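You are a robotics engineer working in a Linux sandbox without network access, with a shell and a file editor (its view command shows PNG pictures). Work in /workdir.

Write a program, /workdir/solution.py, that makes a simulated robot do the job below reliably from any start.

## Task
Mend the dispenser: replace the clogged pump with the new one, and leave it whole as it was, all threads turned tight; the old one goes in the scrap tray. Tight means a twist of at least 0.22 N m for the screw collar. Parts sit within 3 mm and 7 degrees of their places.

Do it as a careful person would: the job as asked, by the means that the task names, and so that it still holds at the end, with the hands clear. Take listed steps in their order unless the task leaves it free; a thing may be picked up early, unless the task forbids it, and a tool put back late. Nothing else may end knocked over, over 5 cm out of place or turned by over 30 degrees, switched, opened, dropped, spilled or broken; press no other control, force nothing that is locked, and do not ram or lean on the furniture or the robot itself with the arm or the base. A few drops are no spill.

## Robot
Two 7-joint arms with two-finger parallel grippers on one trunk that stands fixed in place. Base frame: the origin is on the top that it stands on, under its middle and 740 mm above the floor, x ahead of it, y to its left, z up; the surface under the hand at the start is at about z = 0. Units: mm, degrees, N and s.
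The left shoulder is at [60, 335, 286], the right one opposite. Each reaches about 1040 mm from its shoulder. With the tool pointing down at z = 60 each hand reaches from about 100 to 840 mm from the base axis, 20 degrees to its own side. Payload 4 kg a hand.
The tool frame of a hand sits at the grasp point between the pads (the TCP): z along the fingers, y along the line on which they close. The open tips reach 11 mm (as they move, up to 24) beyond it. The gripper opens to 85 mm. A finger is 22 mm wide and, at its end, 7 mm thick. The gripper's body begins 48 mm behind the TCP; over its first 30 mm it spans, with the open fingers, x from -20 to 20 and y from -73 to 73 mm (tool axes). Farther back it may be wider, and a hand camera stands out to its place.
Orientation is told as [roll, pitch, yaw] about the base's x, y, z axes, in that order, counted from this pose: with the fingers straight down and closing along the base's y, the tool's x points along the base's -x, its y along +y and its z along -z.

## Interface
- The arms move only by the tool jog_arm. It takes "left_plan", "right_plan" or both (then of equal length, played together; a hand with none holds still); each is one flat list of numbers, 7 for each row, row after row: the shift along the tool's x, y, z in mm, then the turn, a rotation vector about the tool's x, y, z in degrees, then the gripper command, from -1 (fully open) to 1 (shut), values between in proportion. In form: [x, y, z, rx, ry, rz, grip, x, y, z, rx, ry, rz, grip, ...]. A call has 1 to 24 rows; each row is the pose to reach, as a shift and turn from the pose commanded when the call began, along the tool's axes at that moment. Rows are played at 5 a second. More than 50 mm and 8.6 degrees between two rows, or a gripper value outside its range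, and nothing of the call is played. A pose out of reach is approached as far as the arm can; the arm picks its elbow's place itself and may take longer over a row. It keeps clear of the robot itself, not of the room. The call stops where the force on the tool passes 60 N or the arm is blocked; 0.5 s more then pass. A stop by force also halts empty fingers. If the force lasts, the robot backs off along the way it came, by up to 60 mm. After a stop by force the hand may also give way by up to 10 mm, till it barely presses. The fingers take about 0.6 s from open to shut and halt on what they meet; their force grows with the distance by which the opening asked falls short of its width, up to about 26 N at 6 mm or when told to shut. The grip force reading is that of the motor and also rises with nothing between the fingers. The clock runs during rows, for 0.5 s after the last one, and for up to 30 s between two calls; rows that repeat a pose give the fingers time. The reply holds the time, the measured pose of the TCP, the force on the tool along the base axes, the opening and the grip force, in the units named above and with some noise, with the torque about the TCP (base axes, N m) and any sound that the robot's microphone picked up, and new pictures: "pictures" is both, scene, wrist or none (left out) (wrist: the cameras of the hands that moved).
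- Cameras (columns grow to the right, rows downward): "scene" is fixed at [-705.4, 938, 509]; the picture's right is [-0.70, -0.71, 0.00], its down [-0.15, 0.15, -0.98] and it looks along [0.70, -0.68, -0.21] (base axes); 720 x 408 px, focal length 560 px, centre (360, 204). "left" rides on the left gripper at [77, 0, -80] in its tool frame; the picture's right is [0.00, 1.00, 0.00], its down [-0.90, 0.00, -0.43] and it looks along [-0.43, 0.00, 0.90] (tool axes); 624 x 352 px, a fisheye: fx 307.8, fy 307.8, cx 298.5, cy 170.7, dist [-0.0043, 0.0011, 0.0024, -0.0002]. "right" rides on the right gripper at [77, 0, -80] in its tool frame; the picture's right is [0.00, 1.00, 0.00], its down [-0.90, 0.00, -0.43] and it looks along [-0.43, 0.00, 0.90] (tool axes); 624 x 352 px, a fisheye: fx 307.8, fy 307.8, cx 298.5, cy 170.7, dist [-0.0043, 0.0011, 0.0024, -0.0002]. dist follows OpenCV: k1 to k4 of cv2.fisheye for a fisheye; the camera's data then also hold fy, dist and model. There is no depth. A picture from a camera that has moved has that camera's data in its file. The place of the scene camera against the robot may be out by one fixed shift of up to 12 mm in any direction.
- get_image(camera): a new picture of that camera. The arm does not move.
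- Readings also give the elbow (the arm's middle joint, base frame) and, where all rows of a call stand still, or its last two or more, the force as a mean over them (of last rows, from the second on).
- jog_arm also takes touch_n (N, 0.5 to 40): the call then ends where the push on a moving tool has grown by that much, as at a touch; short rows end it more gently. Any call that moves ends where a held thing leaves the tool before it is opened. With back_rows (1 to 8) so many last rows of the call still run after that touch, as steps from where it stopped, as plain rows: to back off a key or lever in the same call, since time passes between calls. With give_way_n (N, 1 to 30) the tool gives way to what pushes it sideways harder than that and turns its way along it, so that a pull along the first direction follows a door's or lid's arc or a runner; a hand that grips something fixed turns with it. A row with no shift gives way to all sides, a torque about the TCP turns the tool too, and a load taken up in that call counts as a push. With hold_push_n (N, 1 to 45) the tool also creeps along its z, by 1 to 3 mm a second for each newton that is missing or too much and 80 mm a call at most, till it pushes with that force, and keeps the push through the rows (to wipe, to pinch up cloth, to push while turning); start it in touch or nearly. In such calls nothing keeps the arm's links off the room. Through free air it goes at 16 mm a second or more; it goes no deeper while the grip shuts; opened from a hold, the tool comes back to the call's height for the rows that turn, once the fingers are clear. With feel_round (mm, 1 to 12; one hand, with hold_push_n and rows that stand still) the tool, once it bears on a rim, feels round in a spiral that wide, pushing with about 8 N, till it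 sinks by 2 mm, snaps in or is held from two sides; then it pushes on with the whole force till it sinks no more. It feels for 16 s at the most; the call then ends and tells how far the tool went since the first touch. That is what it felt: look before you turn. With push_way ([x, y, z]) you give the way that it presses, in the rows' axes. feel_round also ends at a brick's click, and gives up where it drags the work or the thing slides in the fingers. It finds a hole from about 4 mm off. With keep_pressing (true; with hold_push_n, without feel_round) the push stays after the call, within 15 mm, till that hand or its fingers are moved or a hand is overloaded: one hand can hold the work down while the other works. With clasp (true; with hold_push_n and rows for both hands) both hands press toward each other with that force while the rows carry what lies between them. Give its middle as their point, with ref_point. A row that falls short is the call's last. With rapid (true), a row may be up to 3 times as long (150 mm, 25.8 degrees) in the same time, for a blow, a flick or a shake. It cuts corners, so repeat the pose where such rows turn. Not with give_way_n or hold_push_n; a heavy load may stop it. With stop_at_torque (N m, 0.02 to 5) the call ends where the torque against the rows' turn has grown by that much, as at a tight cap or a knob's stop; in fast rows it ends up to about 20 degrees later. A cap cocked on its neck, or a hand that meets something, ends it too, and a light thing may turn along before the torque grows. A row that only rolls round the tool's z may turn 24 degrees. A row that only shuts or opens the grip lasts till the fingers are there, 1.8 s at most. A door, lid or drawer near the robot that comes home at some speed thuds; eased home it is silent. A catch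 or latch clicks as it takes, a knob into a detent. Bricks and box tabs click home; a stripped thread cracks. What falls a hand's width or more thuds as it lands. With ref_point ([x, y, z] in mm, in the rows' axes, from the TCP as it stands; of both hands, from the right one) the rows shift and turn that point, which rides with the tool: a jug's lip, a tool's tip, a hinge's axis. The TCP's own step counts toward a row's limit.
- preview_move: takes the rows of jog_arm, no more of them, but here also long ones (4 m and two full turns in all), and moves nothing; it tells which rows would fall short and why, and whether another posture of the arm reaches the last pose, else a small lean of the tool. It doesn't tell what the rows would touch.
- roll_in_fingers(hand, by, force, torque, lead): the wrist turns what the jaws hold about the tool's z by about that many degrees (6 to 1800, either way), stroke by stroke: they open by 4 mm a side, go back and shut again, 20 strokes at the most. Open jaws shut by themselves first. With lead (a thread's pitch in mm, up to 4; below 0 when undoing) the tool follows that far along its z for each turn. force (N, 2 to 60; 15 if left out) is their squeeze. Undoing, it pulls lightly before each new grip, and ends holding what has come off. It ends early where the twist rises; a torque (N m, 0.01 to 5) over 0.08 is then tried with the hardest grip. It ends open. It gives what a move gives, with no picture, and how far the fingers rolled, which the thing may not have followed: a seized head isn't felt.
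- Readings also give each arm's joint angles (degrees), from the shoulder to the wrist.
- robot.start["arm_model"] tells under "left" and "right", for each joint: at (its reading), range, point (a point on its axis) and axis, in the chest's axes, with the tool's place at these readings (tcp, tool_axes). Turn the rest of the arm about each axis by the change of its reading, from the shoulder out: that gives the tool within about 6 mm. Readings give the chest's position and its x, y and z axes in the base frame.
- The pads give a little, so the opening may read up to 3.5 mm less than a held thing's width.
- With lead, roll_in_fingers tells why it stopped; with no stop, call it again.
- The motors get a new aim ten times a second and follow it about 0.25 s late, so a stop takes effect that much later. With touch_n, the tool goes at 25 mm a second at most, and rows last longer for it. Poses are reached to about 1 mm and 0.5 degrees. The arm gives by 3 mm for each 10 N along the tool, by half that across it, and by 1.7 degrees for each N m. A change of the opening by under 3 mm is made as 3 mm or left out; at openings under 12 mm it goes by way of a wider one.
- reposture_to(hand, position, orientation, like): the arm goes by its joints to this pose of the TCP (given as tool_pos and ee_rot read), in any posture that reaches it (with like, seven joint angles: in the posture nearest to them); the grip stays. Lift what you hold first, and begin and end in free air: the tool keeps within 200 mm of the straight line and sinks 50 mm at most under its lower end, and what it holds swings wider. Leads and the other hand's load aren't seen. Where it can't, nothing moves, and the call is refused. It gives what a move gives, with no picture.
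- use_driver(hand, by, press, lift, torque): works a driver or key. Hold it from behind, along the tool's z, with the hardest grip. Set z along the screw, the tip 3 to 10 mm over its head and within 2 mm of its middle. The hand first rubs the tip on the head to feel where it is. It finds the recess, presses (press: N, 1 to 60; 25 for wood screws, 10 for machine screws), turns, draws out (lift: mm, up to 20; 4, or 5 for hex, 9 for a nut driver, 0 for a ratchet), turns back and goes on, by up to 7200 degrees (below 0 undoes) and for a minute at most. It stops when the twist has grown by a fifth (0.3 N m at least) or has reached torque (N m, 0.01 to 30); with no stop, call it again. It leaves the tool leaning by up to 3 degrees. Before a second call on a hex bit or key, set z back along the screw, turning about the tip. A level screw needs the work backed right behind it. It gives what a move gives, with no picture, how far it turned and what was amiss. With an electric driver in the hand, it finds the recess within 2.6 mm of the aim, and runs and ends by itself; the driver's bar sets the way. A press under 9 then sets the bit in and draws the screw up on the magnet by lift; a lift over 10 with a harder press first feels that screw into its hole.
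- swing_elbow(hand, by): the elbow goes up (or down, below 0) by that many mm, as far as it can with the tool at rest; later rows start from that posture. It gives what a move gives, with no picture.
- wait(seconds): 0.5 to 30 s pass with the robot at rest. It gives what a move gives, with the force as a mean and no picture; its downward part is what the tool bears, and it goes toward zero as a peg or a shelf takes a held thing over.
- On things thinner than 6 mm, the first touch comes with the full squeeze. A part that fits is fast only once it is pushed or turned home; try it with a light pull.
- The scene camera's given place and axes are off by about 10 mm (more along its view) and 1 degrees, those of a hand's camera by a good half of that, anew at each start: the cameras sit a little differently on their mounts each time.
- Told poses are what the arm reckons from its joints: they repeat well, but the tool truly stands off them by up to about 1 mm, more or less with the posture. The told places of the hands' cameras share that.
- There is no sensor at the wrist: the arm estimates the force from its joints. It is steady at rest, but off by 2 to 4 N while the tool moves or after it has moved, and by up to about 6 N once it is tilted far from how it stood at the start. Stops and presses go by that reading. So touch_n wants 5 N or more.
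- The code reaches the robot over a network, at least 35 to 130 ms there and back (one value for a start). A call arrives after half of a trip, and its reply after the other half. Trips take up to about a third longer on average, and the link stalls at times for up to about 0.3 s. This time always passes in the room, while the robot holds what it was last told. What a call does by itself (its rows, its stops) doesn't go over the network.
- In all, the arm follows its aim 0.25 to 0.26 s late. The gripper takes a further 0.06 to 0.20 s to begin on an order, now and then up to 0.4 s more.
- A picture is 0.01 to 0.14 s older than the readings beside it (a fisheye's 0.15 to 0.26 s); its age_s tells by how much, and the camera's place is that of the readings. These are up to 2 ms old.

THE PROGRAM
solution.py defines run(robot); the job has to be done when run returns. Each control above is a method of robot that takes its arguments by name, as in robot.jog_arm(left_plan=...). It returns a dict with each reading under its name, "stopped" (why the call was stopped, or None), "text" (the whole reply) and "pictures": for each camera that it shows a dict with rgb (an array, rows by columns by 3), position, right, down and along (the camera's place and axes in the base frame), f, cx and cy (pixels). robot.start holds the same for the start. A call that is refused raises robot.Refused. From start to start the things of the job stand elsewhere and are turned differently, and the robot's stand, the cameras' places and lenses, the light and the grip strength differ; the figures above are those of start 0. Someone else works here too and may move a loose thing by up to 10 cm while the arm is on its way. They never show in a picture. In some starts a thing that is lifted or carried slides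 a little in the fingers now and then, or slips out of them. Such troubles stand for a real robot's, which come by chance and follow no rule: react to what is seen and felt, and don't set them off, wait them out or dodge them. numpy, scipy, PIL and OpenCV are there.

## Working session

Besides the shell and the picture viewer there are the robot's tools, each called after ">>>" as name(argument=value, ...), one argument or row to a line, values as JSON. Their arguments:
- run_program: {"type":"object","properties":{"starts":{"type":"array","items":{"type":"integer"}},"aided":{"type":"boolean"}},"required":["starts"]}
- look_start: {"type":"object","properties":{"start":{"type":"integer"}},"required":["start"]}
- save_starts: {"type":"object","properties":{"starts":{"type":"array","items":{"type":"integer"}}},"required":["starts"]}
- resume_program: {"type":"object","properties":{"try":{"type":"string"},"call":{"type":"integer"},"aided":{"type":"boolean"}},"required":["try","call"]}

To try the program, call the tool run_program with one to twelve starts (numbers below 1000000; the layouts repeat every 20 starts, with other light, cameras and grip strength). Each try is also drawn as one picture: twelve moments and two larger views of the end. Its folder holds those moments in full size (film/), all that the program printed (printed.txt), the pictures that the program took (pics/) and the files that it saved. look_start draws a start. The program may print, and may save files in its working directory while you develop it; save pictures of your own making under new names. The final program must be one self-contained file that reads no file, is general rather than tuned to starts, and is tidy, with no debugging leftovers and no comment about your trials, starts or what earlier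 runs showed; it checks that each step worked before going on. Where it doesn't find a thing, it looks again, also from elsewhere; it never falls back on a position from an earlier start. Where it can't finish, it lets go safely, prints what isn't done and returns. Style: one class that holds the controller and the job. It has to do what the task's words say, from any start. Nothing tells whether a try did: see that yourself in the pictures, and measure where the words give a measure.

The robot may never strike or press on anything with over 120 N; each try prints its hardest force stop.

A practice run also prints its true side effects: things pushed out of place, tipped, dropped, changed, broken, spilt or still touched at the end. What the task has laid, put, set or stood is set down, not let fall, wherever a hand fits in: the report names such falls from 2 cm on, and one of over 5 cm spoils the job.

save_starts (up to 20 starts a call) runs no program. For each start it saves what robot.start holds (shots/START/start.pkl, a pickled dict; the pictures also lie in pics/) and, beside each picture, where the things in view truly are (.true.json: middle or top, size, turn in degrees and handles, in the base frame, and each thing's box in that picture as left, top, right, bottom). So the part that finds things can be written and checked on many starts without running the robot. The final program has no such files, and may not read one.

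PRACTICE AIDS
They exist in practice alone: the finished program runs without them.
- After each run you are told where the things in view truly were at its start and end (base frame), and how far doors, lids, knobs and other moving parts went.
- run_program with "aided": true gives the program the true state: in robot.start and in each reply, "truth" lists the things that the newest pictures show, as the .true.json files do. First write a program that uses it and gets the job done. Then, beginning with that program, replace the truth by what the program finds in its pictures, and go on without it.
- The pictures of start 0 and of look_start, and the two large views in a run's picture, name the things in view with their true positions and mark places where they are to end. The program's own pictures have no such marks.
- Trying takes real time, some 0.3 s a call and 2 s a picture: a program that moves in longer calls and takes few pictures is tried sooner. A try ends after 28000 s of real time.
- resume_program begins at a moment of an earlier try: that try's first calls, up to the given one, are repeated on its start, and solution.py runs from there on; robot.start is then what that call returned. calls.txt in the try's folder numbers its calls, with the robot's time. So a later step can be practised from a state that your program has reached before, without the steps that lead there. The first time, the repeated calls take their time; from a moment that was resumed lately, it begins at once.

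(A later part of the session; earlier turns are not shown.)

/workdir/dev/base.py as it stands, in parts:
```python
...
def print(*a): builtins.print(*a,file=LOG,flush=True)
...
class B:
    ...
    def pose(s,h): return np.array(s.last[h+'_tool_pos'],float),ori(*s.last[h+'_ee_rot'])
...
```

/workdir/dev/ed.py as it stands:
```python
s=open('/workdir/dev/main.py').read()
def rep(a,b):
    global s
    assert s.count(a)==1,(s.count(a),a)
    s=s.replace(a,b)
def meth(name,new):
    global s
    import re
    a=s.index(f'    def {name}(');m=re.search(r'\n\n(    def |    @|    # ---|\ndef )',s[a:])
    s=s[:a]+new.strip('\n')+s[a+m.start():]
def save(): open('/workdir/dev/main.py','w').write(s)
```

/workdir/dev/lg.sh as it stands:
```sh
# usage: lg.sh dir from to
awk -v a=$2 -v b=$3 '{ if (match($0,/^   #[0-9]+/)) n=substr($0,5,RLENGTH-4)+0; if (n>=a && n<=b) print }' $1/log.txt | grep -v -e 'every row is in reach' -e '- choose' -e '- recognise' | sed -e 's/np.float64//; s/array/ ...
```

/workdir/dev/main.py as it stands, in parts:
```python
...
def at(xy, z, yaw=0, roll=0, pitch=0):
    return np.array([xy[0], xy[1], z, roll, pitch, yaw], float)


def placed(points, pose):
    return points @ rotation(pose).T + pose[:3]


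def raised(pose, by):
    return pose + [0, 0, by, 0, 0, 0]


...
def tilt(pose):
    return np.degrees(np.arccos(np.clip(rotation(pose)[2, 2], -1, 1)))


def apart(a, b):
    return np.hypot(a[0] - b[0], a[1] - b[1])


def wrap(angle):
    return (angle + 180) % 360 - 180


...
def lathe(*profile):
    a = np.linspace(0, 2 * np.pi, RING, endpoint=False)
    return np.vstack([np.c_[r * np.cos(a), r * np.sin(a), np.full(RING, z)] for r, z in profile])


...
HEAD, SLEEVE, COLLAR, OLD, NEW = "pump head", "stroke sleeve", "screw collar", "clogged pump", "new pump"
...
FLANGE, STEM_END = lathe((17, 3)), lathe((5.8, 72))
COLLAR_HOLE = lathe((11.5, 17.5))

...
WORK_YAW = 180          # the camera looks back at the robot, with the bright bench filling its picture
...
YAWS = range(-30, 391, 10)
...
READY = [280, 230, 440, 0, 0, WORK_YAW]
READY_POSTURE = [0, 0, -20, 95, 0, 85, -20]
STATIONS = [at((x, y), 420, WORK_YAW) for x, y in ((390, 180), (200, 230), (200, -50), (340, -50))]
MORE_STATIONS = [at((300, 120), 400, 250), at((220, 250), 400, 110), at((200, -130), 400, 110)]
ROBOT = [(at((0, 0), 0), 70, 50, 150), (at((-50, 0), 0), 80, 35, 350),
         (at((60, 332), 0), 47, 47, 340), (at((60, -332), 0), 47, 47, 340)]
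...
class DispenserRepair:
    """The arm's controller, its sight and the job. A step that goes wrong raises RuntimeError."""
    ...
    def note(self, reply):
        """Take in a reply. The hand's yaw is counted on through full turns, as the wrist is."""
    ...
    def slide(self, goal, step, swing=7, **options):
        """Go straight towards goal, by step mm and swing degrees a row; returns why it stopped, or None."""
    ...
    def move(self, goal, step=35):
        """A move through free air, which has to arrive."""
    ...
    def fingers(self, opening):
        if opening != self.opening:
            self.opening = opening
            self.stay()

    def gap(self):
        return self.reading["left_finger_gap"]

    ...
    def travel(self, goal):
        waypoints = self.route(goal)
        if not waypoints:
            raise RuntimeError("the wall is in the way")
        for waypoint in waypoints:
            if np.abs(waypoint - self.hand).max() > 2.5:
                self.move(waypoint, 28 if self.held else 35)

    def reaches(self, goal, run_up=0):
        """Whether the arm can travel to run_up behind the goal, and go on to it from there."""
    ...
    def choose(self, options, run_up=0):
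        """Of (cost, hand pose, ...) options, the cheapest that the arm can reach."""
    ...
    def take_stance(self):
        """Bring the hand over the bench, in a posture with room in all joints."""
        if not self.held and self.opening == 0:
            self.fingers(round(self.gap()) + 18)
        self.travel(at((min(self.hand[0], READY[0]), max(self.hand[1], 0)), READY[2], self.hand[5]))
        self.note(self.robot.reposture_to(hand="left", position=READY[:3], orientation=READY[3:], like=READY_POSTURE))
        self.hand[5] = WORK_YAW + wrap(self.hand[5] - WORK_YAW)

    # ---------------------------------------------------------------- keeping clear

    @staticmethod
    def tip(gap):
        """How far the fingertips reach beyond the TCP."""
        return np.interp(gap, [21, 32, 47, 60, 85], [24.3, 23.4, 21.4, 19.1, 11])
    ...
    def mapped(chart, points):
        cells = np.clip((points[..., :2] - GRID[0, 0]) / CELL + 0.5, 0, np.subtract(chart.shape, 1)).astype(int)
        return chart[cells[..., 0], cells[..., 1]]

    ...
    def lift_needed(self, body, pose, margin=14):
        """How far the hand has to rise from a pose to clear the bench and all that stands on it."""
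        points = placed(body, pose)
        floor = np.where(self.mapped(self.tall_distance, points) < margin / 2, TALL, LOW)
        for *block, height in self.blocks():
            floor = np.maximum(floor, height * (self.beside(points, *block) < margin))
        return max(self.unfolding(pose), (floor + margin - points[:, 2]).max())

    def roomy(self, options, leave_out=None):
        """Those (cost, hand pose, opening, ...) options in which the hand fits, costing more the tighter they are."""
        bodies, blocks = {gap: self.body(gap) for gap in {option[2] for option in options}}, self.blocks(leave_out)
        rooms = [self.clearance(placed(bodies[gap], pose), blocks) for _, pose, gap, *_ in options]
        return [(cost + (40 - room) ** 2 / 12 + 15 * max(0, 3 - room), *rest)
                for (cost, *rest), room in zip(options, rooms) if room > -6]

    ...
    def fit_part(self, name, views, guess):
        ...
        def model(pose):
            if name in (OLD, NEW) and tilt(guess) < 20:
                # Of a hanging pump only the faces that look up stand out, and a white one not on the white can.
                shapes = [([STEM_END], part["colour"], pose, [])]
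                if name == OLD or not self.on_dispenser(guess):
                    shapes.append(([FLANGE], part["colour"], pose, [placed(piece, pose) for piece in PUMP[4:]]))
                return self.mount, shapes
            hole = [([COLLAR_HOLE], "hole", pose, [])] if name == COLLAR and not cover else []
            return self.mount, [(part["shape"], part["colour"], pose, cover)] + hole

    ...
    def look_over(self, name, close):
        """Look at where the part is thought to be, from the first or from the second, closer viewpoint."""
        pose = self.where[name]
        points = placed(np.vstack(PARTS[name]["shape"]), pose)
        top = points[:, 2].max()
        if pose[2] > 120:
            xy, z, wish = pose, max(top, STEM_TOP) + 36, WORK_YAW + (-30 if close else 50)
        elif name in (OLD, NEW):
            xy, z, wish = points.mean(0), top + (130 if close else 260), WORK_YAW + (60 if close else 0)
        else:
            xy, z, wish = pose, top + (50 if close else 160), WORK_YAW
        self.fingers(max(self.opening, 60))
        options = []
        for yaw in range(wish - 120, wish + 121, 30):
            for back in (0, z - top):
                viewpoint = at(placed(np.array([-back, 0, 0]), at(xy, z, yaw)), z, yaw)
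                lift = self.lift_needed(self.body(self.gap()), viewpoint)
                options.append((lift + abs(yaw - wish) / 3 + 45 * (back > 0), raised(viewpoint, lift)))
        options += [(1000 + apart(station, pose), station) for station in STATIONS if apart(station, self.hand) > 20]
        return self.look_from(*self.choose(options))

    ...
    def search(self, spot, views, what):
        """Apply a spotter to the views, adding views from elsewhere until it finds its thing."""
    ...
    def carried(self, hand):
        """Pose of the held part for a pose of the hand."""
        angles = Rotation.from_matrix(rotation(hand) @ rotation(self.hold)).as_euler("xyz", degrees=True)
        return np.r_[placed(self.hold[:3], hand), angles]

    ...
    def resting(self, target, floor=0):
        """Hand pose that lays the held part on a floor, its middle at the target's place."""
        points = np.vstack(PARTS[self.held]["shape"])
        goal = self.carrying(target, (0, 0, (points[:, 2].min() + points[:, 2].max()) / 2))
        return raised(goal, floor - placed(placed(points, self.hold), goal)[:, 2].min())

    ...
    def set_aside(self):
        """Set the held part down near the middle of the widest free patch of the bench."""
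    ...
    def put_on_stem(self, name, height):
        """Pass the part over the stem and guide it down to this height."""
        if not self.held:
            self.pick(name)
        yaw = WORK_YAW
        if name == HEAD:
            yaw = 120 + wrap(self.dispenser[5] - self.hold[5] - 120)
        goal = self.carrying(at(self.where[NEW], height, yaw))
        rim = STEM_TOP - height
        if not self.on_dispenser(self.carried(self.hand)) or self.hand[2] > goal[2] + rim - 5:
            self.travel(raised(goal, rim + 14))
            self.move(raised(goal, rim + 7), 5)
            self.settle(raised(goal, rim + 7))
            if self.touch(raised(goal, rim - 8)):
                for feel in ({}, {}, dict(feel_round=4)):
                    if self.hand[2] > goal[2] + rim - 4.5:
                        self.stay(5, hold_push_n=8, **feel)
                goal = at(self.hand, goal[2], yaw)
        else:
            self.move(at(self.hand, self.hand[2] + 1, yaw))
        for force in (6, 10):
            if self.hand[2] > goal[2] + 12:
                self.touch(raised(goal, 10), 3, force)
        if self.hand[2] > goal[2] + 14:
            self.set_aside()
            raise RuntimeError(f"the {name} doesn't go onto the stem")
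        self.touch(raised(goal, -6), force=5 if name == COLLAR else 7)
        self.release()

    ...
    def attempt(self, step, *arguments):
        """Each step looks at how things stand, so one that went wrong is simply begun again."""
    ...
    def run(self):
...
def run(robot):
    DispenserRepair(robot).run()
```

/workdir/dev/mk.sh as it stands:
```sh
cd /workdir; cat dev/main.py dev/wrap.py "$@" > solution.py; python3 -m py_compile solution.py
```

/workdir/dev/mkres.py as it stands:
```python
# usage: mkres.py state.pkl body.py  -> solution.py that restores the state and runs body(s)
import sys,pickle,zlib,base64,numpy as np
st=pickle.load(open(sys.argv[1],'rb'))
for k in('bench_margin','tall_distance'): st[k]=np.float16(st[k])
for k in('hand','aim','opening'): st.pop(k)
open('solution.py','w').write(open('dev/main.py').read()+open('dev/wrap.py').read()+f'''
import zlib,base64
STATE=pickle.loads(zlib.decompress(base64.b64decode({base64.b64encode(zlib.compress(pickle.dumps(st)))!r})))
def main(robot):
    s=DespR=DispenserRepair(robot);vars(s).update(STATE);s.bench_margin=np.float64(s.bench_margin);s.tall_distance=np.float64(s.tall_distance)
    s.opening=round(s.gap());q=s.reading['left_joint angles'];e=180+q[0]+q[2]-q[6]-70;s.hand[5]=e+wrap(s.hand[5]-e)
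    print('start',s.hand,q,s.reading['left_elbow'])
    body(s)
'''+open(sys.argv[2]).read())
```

```bash
cd /workdir && python3 - <<'E'
exec(open('dev/ed.py').read())
rep("COLLAR_HOLE = lathe((11.5, 17.5))","COLLAR_HOLE = lathe((11.5, 18))")
rep("""            hole = [([COLLAR_HOLE], "hole", pose, [])] if name == COLLAR and not cover else []
""","""            shaded = tilt(guess) < 20 and guess[2] < 120
            hole = [([COLLAR_HOLE], "black" if shaded else "hole", pose, [])] if name == COLLAR and not cover else []
""")
rep("""            self.fingers(round(self.gap()) + 18)
        self.travel(at((min(""","""            self.fingers(round(self.gap()) + 18)
        wrist = self.reading["left_joint angles"][6]
        if abs(wrist) > 170 and tilt(self.hand) < 20:    # at the end of its range it can keep the arm from rising
            self.slide(self.hand + at((0, 0), 30, 25 * np.sign(wrist)), 10)
        self.travel(at((min(""")
rep("""        self.hand[5] = WORK_YAW + wrap(self.hand[5] - WORK_YAW)
""","""        self.hand[5] = WORK_YAW + wrap(self.hand[5] - WORK_YAW)

    def untwist(self):
        \"\"\"Take the stance anew if the shoulder or the wrist has flipped over, which leaves the joints little room.\"\"\"
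        if np.abs(self.reading["left_joint angles"][0:5:2]).max() > 100:
            self.take_stance()
""")
rep("""        self.fingers(max(self.opening, 60))
        options = []
        for yaw in range(wish - 120, wish + 121, 30):
            for back in (0, z - top):
                viewpoint = at(placed(np.array([-back, 0, 0]), at(xy, z, yaw)), z, yaw)
                lift = self.lift_needed(self.body(self.gap()), viewpoint)
                options.append((lift + abs(yaw - wish) / 3 + 45 * (back > 0), raised(viewpoint, lift)))
""","""        self.untwist()
        self.fingers(max(self.opening, 60))
        body, options = self.body(self.gap()), []
        for yaw in range(wish - 120, wish + 121, 30):
            for back in (0, z - top):
                viewpoint = at(placed(np.array([-back, 0, 0]), at(xy, z, yaw)), z, yaw)
                jut = max(0, placed(body, viewpoint)[:, 0].max() + 3 - self.far_edge)
                viewpoint[0] -= jut
                lift = self.lift_needed(body, viewpoint)
                options.append((lift + 2 * jut + abs(yaw - wish) / 3 + 45 * (back > 0), raised(viewpoint, lift)))
""")
rep("""            self.travel(raised(goal, rim + 14))
""","""            if not self.reaches(goal, rim + 14):
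                self.take_stance()
            self.travel(raised(goal, rim + 14))
""")
save()
E
awk 'length>120' dev/main.py; cat > /tmp/b.py <<'E'
def body(s):
    s.hand[5]=180+wrap(s.hand[5]-180)
    s.where[COLLAR]=at((405,180),0,90);s.where[HEAD]=at((330,165),0,180);s.where[NEW]=raised(s.dispenser,149)
    s.attempt(s.screw_on_collar);s.attempt(s.refit,SLEEVE);s.attempt(s.refit,HEAD);s.take_stance()
E
python3 dev/mkres.py runs/029_start85/state186.pkl /tmp/b.py
```

```text
(no output)
```

>>> resume_program(
  try="028_start85",
  call=193,
  aided=true,
)

```text
start 85: the program ran to its end; ended at 766 s after 260 calls; force stops 0; side effects: none; picture: runs/032_start85/film.png
truly, at the start (base frame, mm): new pump middle [194.0, 305.0, 116.0], turned -90.0 degrees; stroke sleeve middle [154.0, 105.0, 173.0], turned -90.0 degrees; pump head middle [127.0, 105.0, 218.0], turned -90.0 degrees; screw collar middle [154.0, 105.0, 146.0], turned -90.0 degrees; clogged pump middle [154.0, 105.0, 123.0], turned -90.0 degrees; scrap tray top [134.0, -195.0, 4.0], turned -90.0 degrees; leaflet middle [393.0, -165.0, 133.0], turned -90.0 degrees; slow hardener can middle [154.0, 105.0, 79.0], turned -90.0 degrees
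truly, at the end (base frame, mm): new pump middle [154.0, 105.0, 122.0], turned 136.0 degrees; stroke sleeve middle [155.0, 106.0, 173.0], turned -71.0 degrees; pump head middle [128.0, 105.0, 218.0], turned -91.0 degrees; screw collar middle [154.0, 106.0, 146.0], turned 75.0 degrees; clogged pump middle [139.0, -190.0, 18.0], turned 83.0 degrees; scrap tray top [134.0, -195.0, 4.0], turned -90.0 degrees; leaflet middle [393.0, -165.0, 133.0], turned -90.0 degrees; slow hardener can middle [154.0, 106.0, 79.0], turned -90.0 degrees
start [402.7 180.2  64.6   0.    0.  179.9] [36.1, 31.5, 17.3, 119.5, -17.4, 31.4, -6.2] [242.0, 204.2, 643.9]
The collar is tightened to 0.77 N m.
```

```bash
cd /workdir && sh dev/lg.sh runs/032_start85 0 62 190 | grep -v fit_part | sed 's/ F \[.*gap/ gap/' | head -52; grep -c repos runs/032_start85/log.txt; grep -v "every row" runs/032_start85/log.txt | grep -c preview
cat > /tmp/b.py <<'E'
def body(s):
    s.hand[5]=180+wrap(s.hand[5]-180)
    s.where[HEAD]=at((330,165),0,180);s.where[NEW]=raised(s.dispenser,149)
    s.held=COLLAR;s.opening=0;s.hold=np.array([0,0,-29,0,0,0.]);s.set_down=None
    s.take_stance();print(s.hand,s.reading['left_joint angles'])
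    s.attempt(s.screw_on_collar);s.take_stance()
E
python3 dev/mkres.py runs/029_start85/state186.pkl /tmp/b.py
```

```text
== screw_on_collar [] call 0 t 352.7
 #2 354.3 [402.2,180.1,178.5] [0.0,0.1,179.9] gap 60.5 0.0 q [41,18,22,111,-8,51,-13] 
 #4 pic v001
 #6 359.1 [401.1,266.7,66.9] [0.2,-0.3,120.1] gap 60.5 0.0 q [14,28,5,123,-5,28,54] 
 #7 359.9 [428.5,266.8,67.2] [0.2,-0.3,120.2] gap 60.5 0.2 q [13,30,5,118,-4,31,54] 
 #9 pic v002
 - find ['screw collar'] -> [451.7 266.5 -0.2 -0. -0. 0.6] cpu 1.1
 #11 362.6 [428.4,267.0,67.6] [0.0,0.3,120.3] gap 57.6 0.1 q [12,30,4,119,-5,30,55] 
 #12 363.5 [401.8,267.0,68.5] [0.0,0.3,120.2] gap 57.6 0.0 q [13,28,4,123,-5,27,54] 
 #13 368.9 [401.8,281.8,61.9] [0.1,0.1,-74.3] gap 57.6 0.1 q [43,37,50,125,-47,38,-64] 
 #14 370.6 [402.1,284.4,61.0] [0.0,0.1,-40.0] gap 57.6 0.1 q [47,40,58,125,-53,43,-92] 
 #15 371.4 [430.4,284.7,59.4] [-0.1,0.2,-40.1] gap 57.6 0.1 q [46,43,58,120,-53,47,-94] 
 #16 373.3 [430.9,284.6,60.4] [0.3,-30.0,-40.3] gap 57.6 0.0 q [17,37,40,142,-105,48,-24] 
 #17 375.7 {'touch_n': 7} [445.8,271.1,25.2] [0.2,-29.9,-40.2] gap 57.6 0.0 q [18,45,37,141,-113,51,-20] 
 #19 pic v003
 - reach_round ['screw collar',([445.8,271.4,25.5,0. ,-30. ,320. ])] -> True
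 #20 378.9 [445.8,271.3,25.7] [0.0,-30.4,-40.0] gap 46.8 40.1 q [18,45,37,141,-114,52,-20] 
 - close_on ['screw collar',47,23.5] -> True hold [ -6.1 -0.1 -25.8 20.6 22.9 43.9]
 #22 383.0 [445.2,270.9,61.2] [0.1,-30.4,-40.0] gap 46.8 39.6 q [19,37,38,140,-106,46,-27] 
 #23 383.9 [445.7,271.6,73.1] [0.0,-30.3,-40.0] gap 46.8 39.7 q [19,34,38,140,-102,44,-31] 
 #24 385.8 [443.1,271.2,73.8] [-0.1,-0.3,-39.7] gap 46.8 40.0 q [46,41,56,117,-48,47,-101] 
 #25 386.8 [401.3,271.1,73.7] [0.0,0.0,-39.8] gap 46.8 39.8 q [49,37,56,125,-48,43,-99] 
 #26 389.1 [401.7,202.2,73.1] [-0.1,-0.2,-90.3] gap 46.8 39.1 q [50,34,42,121,-38,38,-71] 
 #27 389.9 [405.2,202.6,73.1] [-0.1,-0.3,-90.1] gap 46.8 39.3 q [50,34,42,120,-38,39,-71] 
 #28 391.5 [405.1,202.4,74.1] [0.3,-30.0,-90.2] gap 46.8 39.8 q [13,35,24,126,-65,49,-25] 
 #29 392.3 [405.2,202.9,65.5] [0.2,-29.9,-90.1] gap 46.8 39.8 q [12,36,23,126,-66,48,-23] 
 #30 394.7 {'touch_n': 5} [404.2,203.2,33.5] [0.3,-29.9,-90.1] gap 46.8 39.3 q [10,41,21,127,-72,46,-16] 
 #31 397.2 {'touch_n': 5} [404.7,203.5,25.8] [0.3,-29.9,-90.1] gap 46.8 39.8 q [10,42,20,127,-74,45,-15] row 10 TOUCH
 #32 398.5 [404.7,203.5,25.8] [0.3,-29.9,-90.1] gap 65.7 0.0 q [10,42,20,127,-74,45,-15] 
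 #33 399.9 [404.2,229.1,69.3] [0.3,-29.9,-90.1] gap 65.7 0.1 q [9,36,24,126,-63,50,-22] 
 - lay_down [([405.1,202.6,25.5,0. ,-30. ,270. ]),9] -> True
 #35 401.8 [404.8,229.0,69.5] [-0.1,-0.1,-90.2] gap 65.7 0.0 q [46,34,42,122,-38,37,-67] 
 #36 402.6 [401.7,228.5,69.3] [-0.2,0.0,-90.3] gap 65.7 0.1 q [46,33,42,123,-38,37,-67] 
 #37 405.8 [401.5,195.8,179.8] [0.1,0.1,-180.0] gap 65.7 0.0 q [42,17,27,113,-10,51,-9] 
 #39 pic v004
 #41 408.8 [401.9,195.4,66.7] [-0.1,-0.3,-179.8] gap 65.7 0.0 q [36,31,20,120,-19,31,-1] 
 #43 pic v005
 - find ['screw collar'] -> [403.8 195.1 0.1 -0. -0. -53.1]
 #45 411.6 [402.0,195.2,67.0] [-0.1,-0.2,-179.8] gap 68.4 0.1 q [36,31,20,120,-19,31,-1] 
 #46 417.0 [402.5,194.8,69.3] [0.2,-0.1,13.9] gap 68.4 0.1 q [3,32,-25,119,25,33,119] 
 #47 418.1 [402.1,194.6,69.6] [0.1,-0.2,-0.2] gap 68.4 0.0 q [0,33,-29,119,29,34,129] 
 #48 421.0 {'touch_n': 7} [403.8,196.1,29.7] [0.1,-0.2,0.0] gap 68.4 0.1 q [3,38,-24,120,34,27,125] 
 #50 pic v006
 #51 423.1 {'touch_n': 5} [404.7,195.3,29.5] [-0.1,0.2,0.0] gap 68.4 0.2 q [3,38,-25,120,33,28,126] 
 - reach_round ['screw collar',([403.8,195.1,29.6,0. ,0. ,0. ])] -> True
 #52 425.1 [405.0,195.3,30.3] [-0.1,0.2,0.0] gap 46.8 39.5 q [3,38,-25,120,33,28,126] 
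 - close_on ['screw collar',46.5,4.5] -> True hold [ -0.7 -0.2 -29.6 0.2 -0.1 -49. ]
 #54 426.7 [405.7,196.0,89.5] [-0.1,0.3,0.0] gap 46.8 39.6 q [-3,32,-33,117,27,38,132] 
 #55 427.6 [402.5,195.9,89.3] [-0.1,0.2,0.0] gap 46.8 39.2 q [-2,31,-32,117,27,38,131] 
 #56 430.9 [282.3,151.0,89.3] [0.1,0.1,86.4] gap 46.8 39.8 q [31,20,-8,133,6,26,48] 
 #57 432.9 [282.0,151.2,264.8] [0.1,0.1,86.4] gap 46.8 39.6 q [27,0,-11,114,0,65,55] 
 #58 436.3 [153.2,102.8,263.9] [-0.1,0.2,179.8] gap 46.8 39.6 q [33,-5,-30,119,-2,65,-62] 
1
0
```

>>> resume_program(
  try="028_start85",
  call=384,
  aided=true,
)

```text
start 85: the program ran to its end; ended at 614 s after 3 calls; force stops 0; side effects: pump collar is still touched; picture: runs/033_start85/film.png
truly, at the start (base frame, mm): new pump middle [194.0, 305.0, 116.0], turned -90.0 degrees; stroke sleeve middle [154.0, 105.0, 173.0], turned -90.0 degrees; pump head middle [127.0, 105.0, 218.0], turned -90.0 degrees; screw collar middle [154.0, 105.0, 146.0], turned -90.0 degrees; clogged pump middle [154.0, 105.0, 123.0], turned -90.0 degrees; scrap tray top [134.0, -195.0, 4.0], turned -90.0 degrees; leaflet middle [393.0, -165.0, 133.0], turned -90.0 degrees; slow hardener can middle [154.0, 105.0, 79.0], turned -90.0 degrees
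truly, at the end (base frame, mm): new pump middle [153.0, 105.0, 123.0], turned -91.0 degrees; stroke sleeve middle [346.0, 241.0, 10.0], turned 0.0 degrees; pump head middle [305.0, 165.0, 16.0], turned -88.0 degrees; screw collar middle [153.0, 106.0, 420.0], turned 141.0 degrees; clogged pump middle [139.0, -190.0, 18.0], turned 83.0 degrees; scrap tray top [134.0, -195.0, 4.0], turned -90.0 degrees; leaflet middle [393.0, -165.0, 133.0], turned -90.0 degrees; slow hardener can middle [154.0, 106.0, 79.0], turned -90.0 degrees
start [154.5 104.6 245.   -0.1   0.1 539.6] [134.5, 50.8, 127.4, 124.3, 142.1, -91.8, -175.2] [-159.9, 84.0, 548.2]
 "solution.py", line 1240, in run
    try: main(Spy(robot))
         ~~~~^^^^^^^^^^^^
  File "solution.py", line 1251, in main
    body(s)
    ~~~~^^^
  File "solution.py", line 1256, in body
    s.take_stance();print(s.hand,s.reading['left_joint angles'])
    ~~~~~~~~~~~~~^^
  File "solution.py", line 332, in take_stance
    self.note(self.robot.reposture_to(hand="left", position=READY[:3], orientation=READY[3:], like=READY_POSTURE))
              ~~~~~~~~~~~~~~~~~~~~~~~^^^^^^^^^^^^^^^^^^^^^^^^^^^^^^^^^^^^^^^^^^^^^^^^^^^^^^^^^^^^^^^^^^^^^^^^^^^^
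  File "solution.py", line 1209, in f
    try: r=getattr(s.r,name)(**kw)
           ~~~~~~~~~~~~~~~~~^^^^^^
           ~~~~~~~~~~~~^^
Refused: it found no way there; nothing moved
```

```bash
cd /workdir; cat runs/033_start85/log.txt | sed 's/ F \[.*gap/ gap/' | cut -c1-170; python3 - <<'E'
import re
L=[l for l in open('runs/023_start39/log.txt') if ' q [' in l or 'REFUSED' in l or l.startswith(('==','!!'))]
sg=1;show=set()
for i,l in enumerate(L):
    m=re.search(r' q (\[[^\]]*\])',l)
    if m:
        q=eval(m[1])
        if q[5]*sg<0: sg=-sg;show|=set(range(i-2,i+3))
    if 'REFUSED' in l or 'repos' in l: show|={i-1,i}
for i in sorted(show):
    if 0<=i<len(L): print(re.sub(r' F \[.*gap',' gap',L[i]).replace(', ',',').strip()[:150])
E
grep -l REFUSED runs/*/log.txt
```

```text
   #1 611.9 jog_a  [153.8, 104.7, 274.3] [0.0, 0.2, 154.5] gap 45.6 39.6 q [137, 47, 129, 120, 145, -94, -153]  
   #2 613.8 jog_a  [154.1, 105.0, 439.6] [0.1, -0.1, 154.6] gap 45.6 39.6 q [138, 38, 138, 91, 152, -116, -161]  
   REFUSED reposture_to it found no way there; nothing moved
#2 7.1 jog_a  [251.5,280.5,439.3] [0.1,0.2,0.0] gap 85.1 0.0 q [56,-18,25,95,8,101,149]
#3 16.4 repos {'position': [280,230,440],'orientation': [0,0,180],'like': [0,0,-20,95,0,85,-20]} [279.6,230.2,440.1] [-0.1,-0.2,179.7] gap 85.1 0.0 q 
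#46 69.7 jog_a  [279.7,149.3,440.3] [0.0,0.2,179.7] gap 18.0 0.2 q [-45,-10,-67,84,-9,99,-23]
#47 72.9 repos {'position': [280,230,440],'orientation': [0,0,180],'like': [0,0,-20,95,0,85,-20]} [280.5,230.1,439.6] [0.0,0.0,-179.8] gap 18.0 0.1 q 
#432 691.0 jog_a {'touch_n': 7} [321.2,143.2,28.7] [11.8,-0.1,-129.5] gap 24.4 0.1 q [50,32,21,142,-111,13,26]
#435 693.4 jog_a  [321.2,143.2,29.2] [11.8,0.0,-129.5] gap 7.7 25.3 q [50,32,21,142,-111,13,26]
#437 697.4 jog_a  [321.2,143.4,67.5] [11.7,0.2,-129.4] gap 7.7 24.8 q [13,26,-27,139,-113,-12,27]
#438 698.1 jog_a  [321.0,143.2,71.2] [11.6,0.1,-129.5] gap 7.7 24.6 q [11,26,-30,138,-115,-14,29]
#439 699.2 jog_a  [321.4,142.2,70.9] [0.2,-0.3,-129.4] gap 7.7 24.8 q [1,34,-46,127,-135,-35,48]
#501 782.2 jog_a  [262.6,184.5,266.8] [0.0,0.0,123.9] gap 18.0 0.1 q [-28,49,-119,118,-138,-91,134]
#502 783.7 jog_a  [262.4,184.5,440.4] [0.1,0.1,123.9] gap 18.0 0.1 q [-28,39,-129,88,-147,-114,142]
#503 795.4 repos {'position': [280,230,440],'orientation': [0,0,180],'like': [0,0,-20,95,0,85,-20]} [280.4,229.6,440.0] [0.1,0.2,179.9] gap 18.0 0.1 q
== refit ['pump head'] call 503 t 795.4
#504 796.8 jog_a  [280.8,230.4,440.1] [0.1,0.1,179.9] gap 60.7 0.0 q [8,-9,-11,90,-2,98,-20]
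#658 977.9 jog_a  [241.8,216.0,439.5] [0.0,0.0,-36.5] gap 61.6 0.1 q [30,-13,0,93,0,99,-174]
#659 986.4 repos {'position': [280,230,440],'orientation': [0,0,180],'like': [0,0,-20,95,0,85,-20]} [279.6,229.7,439.8] [0.0,-0.1,-179.8] gap 61.2 0.0
runs/033_start85/log.txt
```

```bash
cd /workdir && cat > /tmp/b.py <<'E'
def body(s):
    s.hand[5]=180+wrap(s.hand[5]-180)
    s.where[HEAD]=at((330,165),0,180);s.where[NEW]=raised(s.dispenser,149)
    s.held=COLLAR;s.opening=0;s.hold=np.array([0,0,-29,0,0,0.]);s.set_down=None
    def show(t): print(t,s.hand,s.reading['left_joint angles'],s.reading['left_elbow'],s.reading['time_s'])
    def rp():
        try: s.take_stance();show('stance');return True
        except Exception as e: show(str(e))
    if rp(): return
    s.note(s.robot.swing_elbow(hand='left',by=200));show('swing')
    if rp(): return
    try: s.move(at(READY,READY[2],s.hand[5]-60))
    except Exception as e: print(e)
    show('moved');rp()
E
python3 dev/mkres.py runs/029_start85/state186.pkl /tmp/b.py
```

```text
(no output)
```

>>> resume_program(
  try="028_start85",
  call=384,
  aided=true,
)

```text
start 85: the program ran to its end; ended at 621 s after 9 calls; force stops 0; side effects: pump collar is still touched; picture: runs/034_start85/film.png
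truly, at the start (base frame, mm): new pump middle [194.0, 305.0, 116.0], turned -90.0 degrees; stroke sleeve middle [154.0, 105.0, 173.0], turned -90.0 degrees; pump head middle [127.0, 105.0, 218.0], turned -90.0 degrees; screw collar middle [154.0, 105.0, 146.0], turned -90.0 degrees; clogged pump middle [154.0, 105.0, 123.0], turned -90.0 degrees; scrap tray top [134.0, -195.0, 4.0], turned -90.0 degrees; leaflet middle [393.0, -165.0, 133.0], turned -90.0 degrees; slow hardener can middle [154.0, 105.0, 79.0], turned -90.0 degrees
truly, at the end (base frame, mm): new pump middle [153.0, 105.0, 123.0], turned -91.0 degrees; stroke sleeve middle [346.0, 241.0, 10.0], turned 0.0 degrees; pump head middle [305.0, 165.0, 16.0], turned -88.0 degrees; screw collar middle [281.0, 231.0, 420.0], turned 55.0 degrees; clogged pump middle [139.0, -190.0, 18.0], turned 83.0 degrees; scrap tray top [134.0, -195.0, 4.0], turned -90.0 degrees; leaflet middle [393.0, -165.0, 133.0], turned -90.0 degrees; slow hardener can middle [154.0, 106.0, 79.0], turned -90.0 degrees
start [154.5 104.6 245.   -0.1   0.1 539.6] [134.5, 50.8, 127.4, 124.3, 142.1, -91.8, -175.2] [-159.9, 84.0, 548.2]
it found no way there; nothing moved [153.3 104.9 439.9   0.1   0.  154.5] [138.5, 38.4, 138.2, 91.5, 152.5, -116.3, -161.0] [-126.9, 142.1, 612.9] 613.8
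swing [153.2 104.8 439.6   0.1  -0.1 154.5] [150.6, 31.0, 135.2, 91.6, 157.2, -110.1, -173.7] [-123.9, 206.8, 644.1] 615.2
it found no way there; nothing moved [153.9 104.8 439.8   0.    0.1 128.9] [149.4, 31.8, 135.4, 91.6, 156.8, -110.5, -146.9] [-126.1, 201.0, 641.1] 617.9
moved [280.5 229.9 440.1  -0.2  -0.1  68.9] [140.0, 17.4, 141.4, 91.7, 169.0, -101.6, -68.5] [-29.1, 233.9, 686.0] 620.4
it found no way there; nothing moved [280.5 229.9 440.1  -0.2  -0.1  68.9] [140.0, 17.4, 141.4, 91.7, 169.0, -101.6, -68.5] [-29.1, 233.9, 686.0] 620.4
```

```bash
cd /workdir && cat > /tmp/b.py <<'E'
def body(s):
    s.hand[5]=180+wrap(s.hand[5]-180)
    s.where[HEAD]=at((330,165),0,180);s.where[NEW]=raised(s.dispenser,149)
    s.held=COLLAR;s.opening=0;s.hold=np.array([0,0,-29,0,0,0.]);s.set_down=None
    def show(t): print(t[:20],s.hand,s.reading['left_joint angles'],s.reading['left_elbow'],s.reading['time_s'],s.reading['stopped'])
    def rp():
        try: s.take_stance();show('stance');return True
        except Exception as e: show(str(e))
    def to(p,like):
        try: s.note(s.robot.reposture_to(hand='left',position=p[:3],orientation=p[3:],like=like));show('to');return True
        except Exception as e: show(str(e))
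    if rp(): return
    P=[380,185,500,0,80,155];q=s.reading['left_joint angles']
    to(P,[25,-40,0,140,0,0,0]) or to(P,[25,-40,0,140,q[4],0,q[6]])
    rp()
    for like in ([30,-10,0,95,170,-95,160],[-28,30,-70,90,-160,-105,150]):
        to(P,[25,-40,0,140,like[4],0,like[6]]);to(READY,like)
        if not rp():
            to(P,[25,-40,0,140,0,0,0]) or to(P,[25,-40,0,140,like[4],0,like[6]])
            rp()
E
python3 dev/mkres.py runs/029_start85/state186.pkl /tmp/b.py
```

```text
(no output)
```

>>> resume_program(
  try="028_start85",
  call=384,
  aided=true,
)

```text
start 85: the program ran to its end; ended at 616 s after 18 calls; force stops 0; side effects: pump collar is still touched; picture: runs/035_start85/film.png
truly, at the start (base frame, mm): new pump middle [194.0, 305.0, 116.0], turned -90.0 degrees; stroke sleeve middle [154.0, 105.0, 173.0], turned -90.0 degrees; pump head middle [127.0, 105.0, 218.0], turned -90.0 degrees; screw collar middle [154.0, 105.0, 146.0], turned -90.0 degrees; clogged pump middle [154.0, 105.0, 123.0], turned -90.0 degrees; scrap tray top [134.0, -195.0, 4.0], turned -90.0 degrees; leaflet middle [393.0, -165.0, 133.0], turned -90.0 degrees; slow hardener can middle [154.0, 105.0, 79.0], turned -90.0 degrees
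truly, at the end (base frame, mm): new pump middle [153.0, 105.0, 123.0], turned -91.0 degrees; stroke sleeve middle [346.0, 241.0, 10.0], turned 0.0 degrees; pump head middle [305.0, 165.0, 16.0], turned -88.0 degrees; screw collar middle [152.0, 105.0, 420.0], turned 141.0 degrees; clogged pump middle [139.0, -190.0, 18.0], turned 83.0 degrees; scrap tray top [134.0, -195.0, 4.0], turned -90.0 degrees; leaflet middle [393.0, -165.0, 133.0], turned -90.0 degrees; slow hardener can middle [154.0, 106.0, 79.0], turned -90.0 degrees
start [154.5 104.6 245.   -0.1   0.1 539.6] [134.5, 50.8, 127.4, 124.3, 142.1, -91.8, -175.2] [-159.9, 84.0, 548.2]
it found no way ther [153.3 104.9 439.9   0.1   0.  154.5] [138.5, 38.4, 138.2, 91.5, 152.5, -116.3, -161.0] [-126.9, 142.1, 612.9] 613.8 None
it found no way ther [153.3 104.9 439.9   0.1   0.  154.5] [138.5, 38.4, 138.2, 91.5, 152.5, -116.3, -161.0] [-126.9, 142.1, 612.9] 613.8 None
it found no way ther [153.3 104.9 439.9   0.1   0.  154.5] [138.5, 38.4, 138.2, 91.5, 152.5, -116.3, -161.0] [-126.9, 142.1, 612.9] 613.8 None
it found no way ther [153.3 104.9 439.9   0.1   0.  154.5] [138.5, 38.4, 138.2, 91.5, 152.5, -116.3, -161.0] [-126.9, 142.1, 612.9] 613.8 None
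it found no way ther [153.3 104.9 439.9   0.1   0.  154.5] [138.5, 38.4, 138.2, 91.5, 152.5, -116.3, -161.0] [-126.9, 142.1, 612.9] 613.8 None
it found no way ther [153.3 104.9 439.9   0.1   0.  154.5] [138.5, 38.4, 138.2, 91.5, 152.5, -116.3, -161.0] [-126.9, 142.1, 612.9] 613.8 None
it found no way ther [153.3 104.9 439.9   0.1   0.  154.5] [138.5, 38.4, 138.2, 91.5, 152.5, -116.3, -161.0] [-126.9, 142.1, 612.9] 613.8 None
it found no way ther [153.3 104.9 439.9   0.1   0.  154.5] [138.5, 38.4, 138.2, 91.5, 152.5, -116.3, -161.0] [-126.9, 142.1, 612.9] 613.8 None
it found no way ther [153.3 104.9 439.9   0.1   0.  154.5] [138.5, 38.4, 138.2, 91.5, 152.5, -116.3, -161.0] [-126.9, 142.1, 612.9] 613.8 None
it found no way ther [153.3 104.9 439.9   0.1   0.  154.5] [138.5, 38.4, 138.2, 91.5, 152.5, -116.3, -161.0] [-126.9, 142.1, 612.9] 613.8 None
it found no way ther [153.3 104.9 439.9   0.1   0.  154.5] [138.5, 38.4, 138.2, 91.5, 152.5, -116.3, -161.0] [-126.9, 142.1, 612.9] 613.8 None
it found no way ther [153.3 104.9 439.9   0.1   0.  154.5] [138.5, 38.4, 138.2, 91.5, 152.5, -116.3, -161.0] [-126.9, 142.1, 612.9] 613.8 None
it found no way ther [153.3 104.9 439.9   0.1   0.  154.5] [138.5, 38.4, 138.2, 91.5, 152.5, -116.3, -161.0] [-126.9, 142.1, 612.9] 613.8 None
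it found no way ther [153.3 104.9 439.9   0.1   0.  154.5] [138.5, 38.4, 138.2, 91.5, 152.5, -116.3, -161.0] [-126.9, 142.1, 612.9] 613.8 None
it found no way ther [153.3 104.9 439.9   0.1   0.  154.5] [138.5, 38.4, 138.2, 91.5, 152.5, -116.3, -161.0] [-126.9, 142.1, 612.9] 613.8 None
it found no way ther [153.3 104.9 439.9   0.1   0.  154.5] [138.5, 38.4, 138.2, 91.5, 152.5, -116.3, -161.0] [-126.9, 142.1, 612.9] 613.8 None
```

```bash
cd /workdir && cat > /tmp/b.py <<'E'
def body(s):
    s.hand[5]=180+wrap(s.hand[5]-180)
    s.where[HEAD]=at((330,165),0,180);s.where[NEW]=raised(s.dispenser,149)
    s.held=COLLAR;s.opening=0;s.hold=np.array([0,0,-29,0,0,0.]);s.set_down=None
    def show(t): print(t[:20],np.int32(s.hand).tolist(),np.int32(s.reading['left_joint angles']).tolist(),s.reading['time_s'],s.reading['stopped'] or '')
    def to(t,p,like):
        try: s.note(s.robot.reposture_to(hand='left',position=p[:3],orientation=p[3:],like=like));show(t);return True
        except Exception as e: print(t,'refused' if 'no way' in str(e) else e)
    try: s.take_stance()
    except Exception: pass
    s.move(at(READY,READY[2],s.hand[5]-60));show('moved')
    to('shoulder',[280,230,440,0,0,90],[0,0,-20,95,170,-85,-90])
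    for t,p,like in (('ready',READY,READY_POSTURE),('ready90',[280,230,440,0,0,90],[0,0,-20,95,0,85,70]),('far',[390,180,440,0,0,180],[25,0,0,85,0,95,0]),
        ('low',[350,200,300,0,0,180],[25,0,0,110,0,70,-25]),('level',[380,185,500,0,80,155],[25,-40,0,140,0,0,0]),('tilt',[420,170,300,0,35,155],[25,-5,0,135,0,15,0])):
        if to(t,p,like): break
    to('ready',READY,READY_POSTURE)
E
python3 dev/mkres.py runs/029_start85/state186.pkl /tmp/b.py
```

```text
(no output)
```

>>> resume_program(
  try="028_start85",
  call=384,
  aided=true,
)

```text
start 85: the program ran to its end; ended at 618 s after 12 calls; force stops 0; side effects: pump collar is still touched; picture: runs/036_start85/film.png
truly, at the start (base frame, mm): new pump middle [194.0, 305.0, 116.0], turned -90.0 degrees; stroke sleeve middle [154.0, 105.0, 173.0], turned -90.0 degrees; pump head middle [127.0, 105.0, 218.0], turned -90.0 degrees; screw collar middle [154.0, 105.0, 146.0], turned -90.0 degrees; clogged pump middle [154.0, 105.0, 123.0], turned -90.0 degrees; scrap tray top [134.0, -195.0, 4.0], turned -90.0 degrees; leaflet middle [393.0, -165.0, 133.0], turned -90.0 degrees; slow hardener can middle [154.0, 105.0, 79.0], turned -90.0 degrees
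truly, at the end (base frame, mm): new pump middle [153.0, 105.0, 123.0], turned -91.0 degrees; stroke sleeve middle [346.0, 241.0, 10.0], turned 0.0 degrees; pump head middle [305.0, 165.0, 16.0], turned -88.0 degrees; screw collar middle [280.0, 231.0, 420.0], turned 81.0 degrees; clogged pump middle [139.0, -190.0, 18.0], turned 83.0 degrees; scrap tray top [134.0, -195.0, 4.0], turned -90.0 degrees; leaflet middle [393.0, -165.0, 133.0], turned -90.0 degrees; slow hardener can middle [154.0, 106.0, 79.0], turned -90.0 degrees
start [154.5 104.6 245.   -0.1   0.1 539.6] [134.5, 50.8, 127.4, 124.3, 142.1, -91.8, -175.2] [-159.9, 84.0, 548.2]
moved [280, 229, 440, 0, 0, 94] [139, 17, 140, 91, 168, -102, -93] 616.3 
shoulder refused
ready refused
ready90 refused
far refused
low refused
level refused
tilt refused
ready refused
```

```bash
cd /workdir && grep -H "repos" runs/0[12]*/log.txt | grep -E "gap [0-9.]+ [1-9][0-9]\." | sed 's/{.*}//; s/ F \[.*gap/ gap/' | cut -c1-170 | head; cat > /tmp/b.py <<'E'
def body(s):
    s.hand[5]=180+wrap(s.hand[5]-180)
    s.where[HEAD]=at((330,165),0,180);s.where[NEW]=raised(s.dispenser,149)
    def show(t): print(t[:20],np.int32(s.hand).tolist(),np.int32(s.reading['left_joint angles']).tolist(),s.reading['time_s'],s.reading['stopped'] or '')
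    def to(t,p,like):
        try: s.note(s.robot.reposture_to(hand='left',position=p[:3],orientation=p[3:],like=like));show(t);return True
        except Exception as e: print(t,'refused' if 'no way' in str(e) else e)
    try: s.take_stance();show('stance')
    except Exception as e:
        show(str(e))
        s.move(at(READY,READY[2],s.hand[5]-60));show('moved')
        to('ready',READY,READY_POSTURE) or to('shoulder',[280,230,440,0,0,90],[0,0,-20,95,170,-85,-90]) and to('ready',READY,READY_POSTURE)
    for like in ([30,-10,0,95,170,-95,160],[-28,30,-70,90,-160,-105,150]):
        to('flip',READY,like);to('ready',READY,READY_POSTURE)
E
python3 dev/mkres.py runs/029_start85/state186.pkl /tmp/b.py
```

```text
runs/023_start41/log.txt:   #185 343.2 repos  [281.0, 230.3, 440.1] [-0.1, 0.0, 179.9] gap 11.2 33.2 q [8, -9, -12, 90, -1, 99, -20]  
```

>>> resume_program(
  try="028_start85",
  call=418,
  aided=true,
)

```text
start 85: the program ran to its end; ended at 660 s after 11 calls; force stops 0; side effects: none; picture: runs/037_start85/film.png
truly, at the start (base frame, mm): new pump middle [194.0, 305.0, 116.0], turned -90.0 degrees; stroke sleeve middle [154.0, 105.0, 173.0], turned -90.0 degrees; pump head middle [127.0, 105.0, 218.0], turned -90.0 degrees; screw collar middle [154.0, 105.0, 146.0], turned -90.0 degrees; clogged pump middle [154.0, 105.0, 123.0], turned -90.0 degrees; scrap tray top [134.0, -195.0, 4.0], turned -90.0 degrees; leaflet middle [393.0, -165.0, 133.0], turned -90.0 degrees; slow hardener can middle [154.0, 105.0, 79.0], turned -90.0 degrees
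truly, at the end (base frame, mm): new pump middle [153.0, 104.0, 123.0], turned -92.0 degrees; stroke sleeve middle [346.0, 241.0, 10.0], turned 0.0 degrees; pump head middle [305.0, 165.0, 16.0], turned -88.0 degrees; screw collar middle [153.0, 104.0, 155.0], turned 166.0 degrees; clogged pump middle [139.0, -190.0, 18.0], turned 83.0 degrees; scrap tray top [134.0, -195.0, 4.0], turned -90.0 degrees; leaflet middle [393.0, -165.0, 133.0], turned -90.0 degrees; slow hardener can middle [153.0, 104.0, 79.0], turned -90.0 degrees
start [153.9 105.1 224.   -0.1   0.  539.6] [134.7, 50.6, 124.4, 127.2, 140.5, -87.9, -175.4] [-159.9, 86.0, 549.2]
it found no way ther [152, 104, 439, 0, 0, 154] [139, 38, 138, 91, 152, -115, -162] 633.8 
moved [281, 229, 439, 0, 0, 94] [140, 16, 141, 91, 169, -101, -94] 636.3 
ready refused
shoulder [280, 230, 439, 0, 0, 90] [-9, -10, -25, 89, 175, -99, -106] 645.0 
ready refused
flip [279, 230, 439, 0, 0, -180] [-10, -10, -26, 89, 175, -99, 163] 659.4 
ready refused
flip refused
ready refused
```

```bash
cd /workdir && cat > /tmp/b.py <<'E'
def body(s):
    s.hand[5]=180+wrap(s.hand[5]-180)
    s.where[HEAD]=at((330,165),0,180);s.where[NEW]=raised(s.dispenser,149)
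    def show(t): print(t[:20],np.int32(s.hand).tolist(),np.int32(s.reading['left_joint angles']).tolist(),np.int32(s.reading['left_elbow']).tolist(),s.reading['time_s'],s.reading['stopped'] or '')
    def to(t,p,like):
        try: s.note(s.robot.reposture_to(hand='left',position=p[:3],orientation=p[3:],like=like));show(t);return True
        except Exception as e: print(t,'refused' if 'no way' in str(e) else e)
    P=[330,170,460,0,70,150];L=[30,-40,0,140,0,10,0]
    try: s.take_stance();show('stance')
    except Exception as e: show(str(e))
    def back():
        q=s.reading['left_joint angles']
        to('level',P,L) or to('level2',P,[*L[:4],q[4],-10,q[6]])
        to('ready',READY,READY_POSTURE)
    back()
    for like in ([30,-10,0,95,170,-95,160],[-28,30,-70,90,-160,-105,150]):
        to('to level',P,[*L[:4],like[4],-10,like[6]]);to('flip',READY,like);back()
E
python3 dev/mkres.py runs/029_start85/state186.pkl /tmp/b.py
```

```text
(no output)
```

>>> resume_program(
  try="028_start85",
  call=418,
  aided=true,
)

```text
start 85: the program ran to its end; ended at 711 s after 13 calls; force stops 0; side effects: none; picture: runs/038_start85/film.png
truly, at the start (base frame, mm): new pump middle [194.0, 305.0, 116.0], turned -90.0 degrees; stroke sleeve middle [154.0, 105.0, 173.0], turned -90.0 degrees; pump head middle [127.0, 105.0, 218.0], turned -90.0 degrees; screw collar middle [154.0, 105.0, 146.0], turned -90.0 degrees; clogged pump middle [154.0, 105.0, 123.0], turned -90.0 degrees; scrap tray top [134.0, -195.0, 4.0], turned -90.0 degrees; leaflet middle [393.0, -165.0, 133.0], turned -90.0 degrees; slow hardener can middle [154.0, 105.0, 79.0], turned -90.0 degrees
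truly, at the end (base frame, mm): new pump middle [153.0, 104.0, 123.0], turned -92.0 degrees; stroke sleeve middle [346.0, 241.0, 10.0], turned 0.0 degrees; pump head middle [305.0, 165.0, 16.0], turned -88.0 degrees; screw collar middle [153.0, 104.0, 155.0], turned 166.0 degrees; clogged pump middle [139.0, -190.0, 18.0], turned 83.0 degrees; scrap tray top [134.0, -195.0, 4.0], turned -90.0 degrees; leaflet middle [393.0, -165.0, 133.0], turned -90.0 degrees; slow hardener can middle [153.0, 104.0, 79.0], turned -90.0 degrees
start [153.9 105.1 224.   -0.1   0.  539.6] [134.7, 50.6, 124.4, 127.2, 140.5, -87.9, -175.4] [-159.9, 86.0, 549.2]
it found no way ther [152, 104, 439, 0, 0, 154] [139, 38, 138, 91, 152, -115, -162] [-129, 147, 615] 633.8 
level [329, 170, 459, 0, 69, 150] [29, -43, 0, 138, 0, 15, -1] [-190, 478, 590] 645.4 
ready [279, 230, 440, 0, 0, 180] [13, -9, -8, 90, -1, 98, -21] [-7, 350, 701] 650.4 
to level [330, 169, 459, 0, 69, 150] [29, -43, -1, 138, -1, 15, 0] [-191, 475, 591] 655.4 
flip [280, 229, 439, 0, 0, -179] [-10, -10, -26, 89, 175, -99, 163] [-16, 321, 700] 665.3 
level [330, 169, 460, 0, 69, 149] [29, -43, 0, 137, 0, 15, 0] [-189, 476, 591] 675.2 
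ready [280, 229, 440, 0, 0, 179] [13, -9, -8, 90, -1, 98, -21] [-6, 350, 700] 680.2 
to level [329, 169, 459, 0, 70, 149] [40, -43, 0, 138, -147, -17, 146] [-158, 522, 590] 690.8 
flip [280, 230, 439, 0, 0, 180] [-51, 32, -126, 89, -152, -108, 109] [188, 513, 643] 697.1 
level [330, 169, 460, 0, 70, 150] [29, -43, 0, 138, 0, 15, 0] [-190, 477, 589] 706.2 
ready [280, 229, 439, 0, 0, 179] [13, -9, -8, 90, -1, 98, -21] [-6, 351, 701] 711.2
```

```bash
cd /workdir && python3 - <<'E'
exec(open('dev/ed.py').read())
rep("""            if not self.reaches(goal, rim + 14):
                self.take_stance()
""","")
rep("""READY_POSTURE = [0, 0, -20, 95, 0, 85, -20]
""","""READY_POSTURE = [0, 0, -20, 95, 0, 85, -20]
UNBENT = [330, 170, 460, 0, 70, 150]    # the hand in line with the forearm
UNBENT_POSTURE = [30, -40, 0, 140, 0, 10, 0]
""")
meth("take_stance",'''
    def reposture(self, pose, posture):
        """Go to a pose by the joints; False if the robot finds no way there."""
        try:
            self.note(self.robot.reposture_to(hand="left", position=pose[:3], orientation=pose[3:], like=posture))
        except self.robot.Refused:
            return False
        self.hand[5] = pose[5] + wrap(self.hand[5] - pose[5])
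        return True

    def take_stance(self):
        """Bring the hand over the bench, in a posture with room in all joints."""
        if not self.held and self.opening == 0:
            self.fingers(round(self.gap()) + 18)
        wrist = self.reading["left_joint angles"][6]
        if abs(wrist) > 170 and tilt(self.hand) < 20:    # at the end of its range it can keep the arm from rising
            self.slide(self.hand + at((0, 0), 30, 25 * np.sign(wrist)), 10)
        self.travel(at((min(self.hand[0], READY[0]), max(self.hand[1], 0)), READY[2], self.hand[5]))
        if self.reposture(READY, READY_POSTURE):
            return
        if self.held in (HEAD, SLEEVE, COLLAR):
            self.set_aside()
            self.take_stance()
        elif not self.held:     # a flipped wrist comes back by way of a straight one
            self.reposture(UNBENT, UNBENT_POSTURE)
            self.reposture(READY, READY_POSTURE)
''')
save()
E
awk 'length>120' dev/main.py; cp dev/main.py dev/main_v29.py
cat > dev/shift.py <<'E'

# ---- test only: park the parts 70-100 mm off their usual spots, and forget that
def main(robot):
    rng=np.random.default_rng(int(robot.start['pictures']['left']['rgb'][::7,::7].sum()))
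    lay=DispenserRepair.lay_down;done={}
    def lay2(self,goal,slack):
        n=self.held
        if n not in(HEAD,SLEEVE,COLLAR) or n in done or self.set_down: return lay(self,goal,slack)
        told=self.carried(goal);edge=self.far_edge;self.far_edge+=16;W=dict(self.where);self.where.update(done)
        try:
            for _ in range(60):
                a=rng.uniform(-1,1)*(1 if n==COLLAR and rng.random()<.6 else np.pi);p=told[:2]+rng.uniform(60,100)*np.array([np.cos(a),np.sin(a)])
                if self.mapped(self.bench_margin,p)<24 or any(apart(p,o)<60 for o in done.values()): continue
                o=[(abs(y-180)/9,self.resting(at(p,0,y)),self.gap()+18) for y in (YAWS[::3] if n!=HEAD else (150,180,210))]
                try: g,_=self.choose([x for x in self.roomy(o) if x[0]<125]);break
                except RuntimeError: pass
            else: g=goal
            r=lay(self,g,slack);done[n]=self.where[n];print('parked',n,np.int32(done[n][:2]))
            self.move(at((min(self.hand[0],400),self.hand[1]),self.hand[2]+10,self.hand[5]))
        finally:
            self.far_edge=edge
            for k in W:
                if k!=n: self.where[k]=W[k]
        self.where[n]=told
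        return r
    DispenserRepair.lay_down=lay2
    DispenserRepair(robot).run()
E
sh dev/mk.sh dev/shift.py
```

```text
(no output)
```

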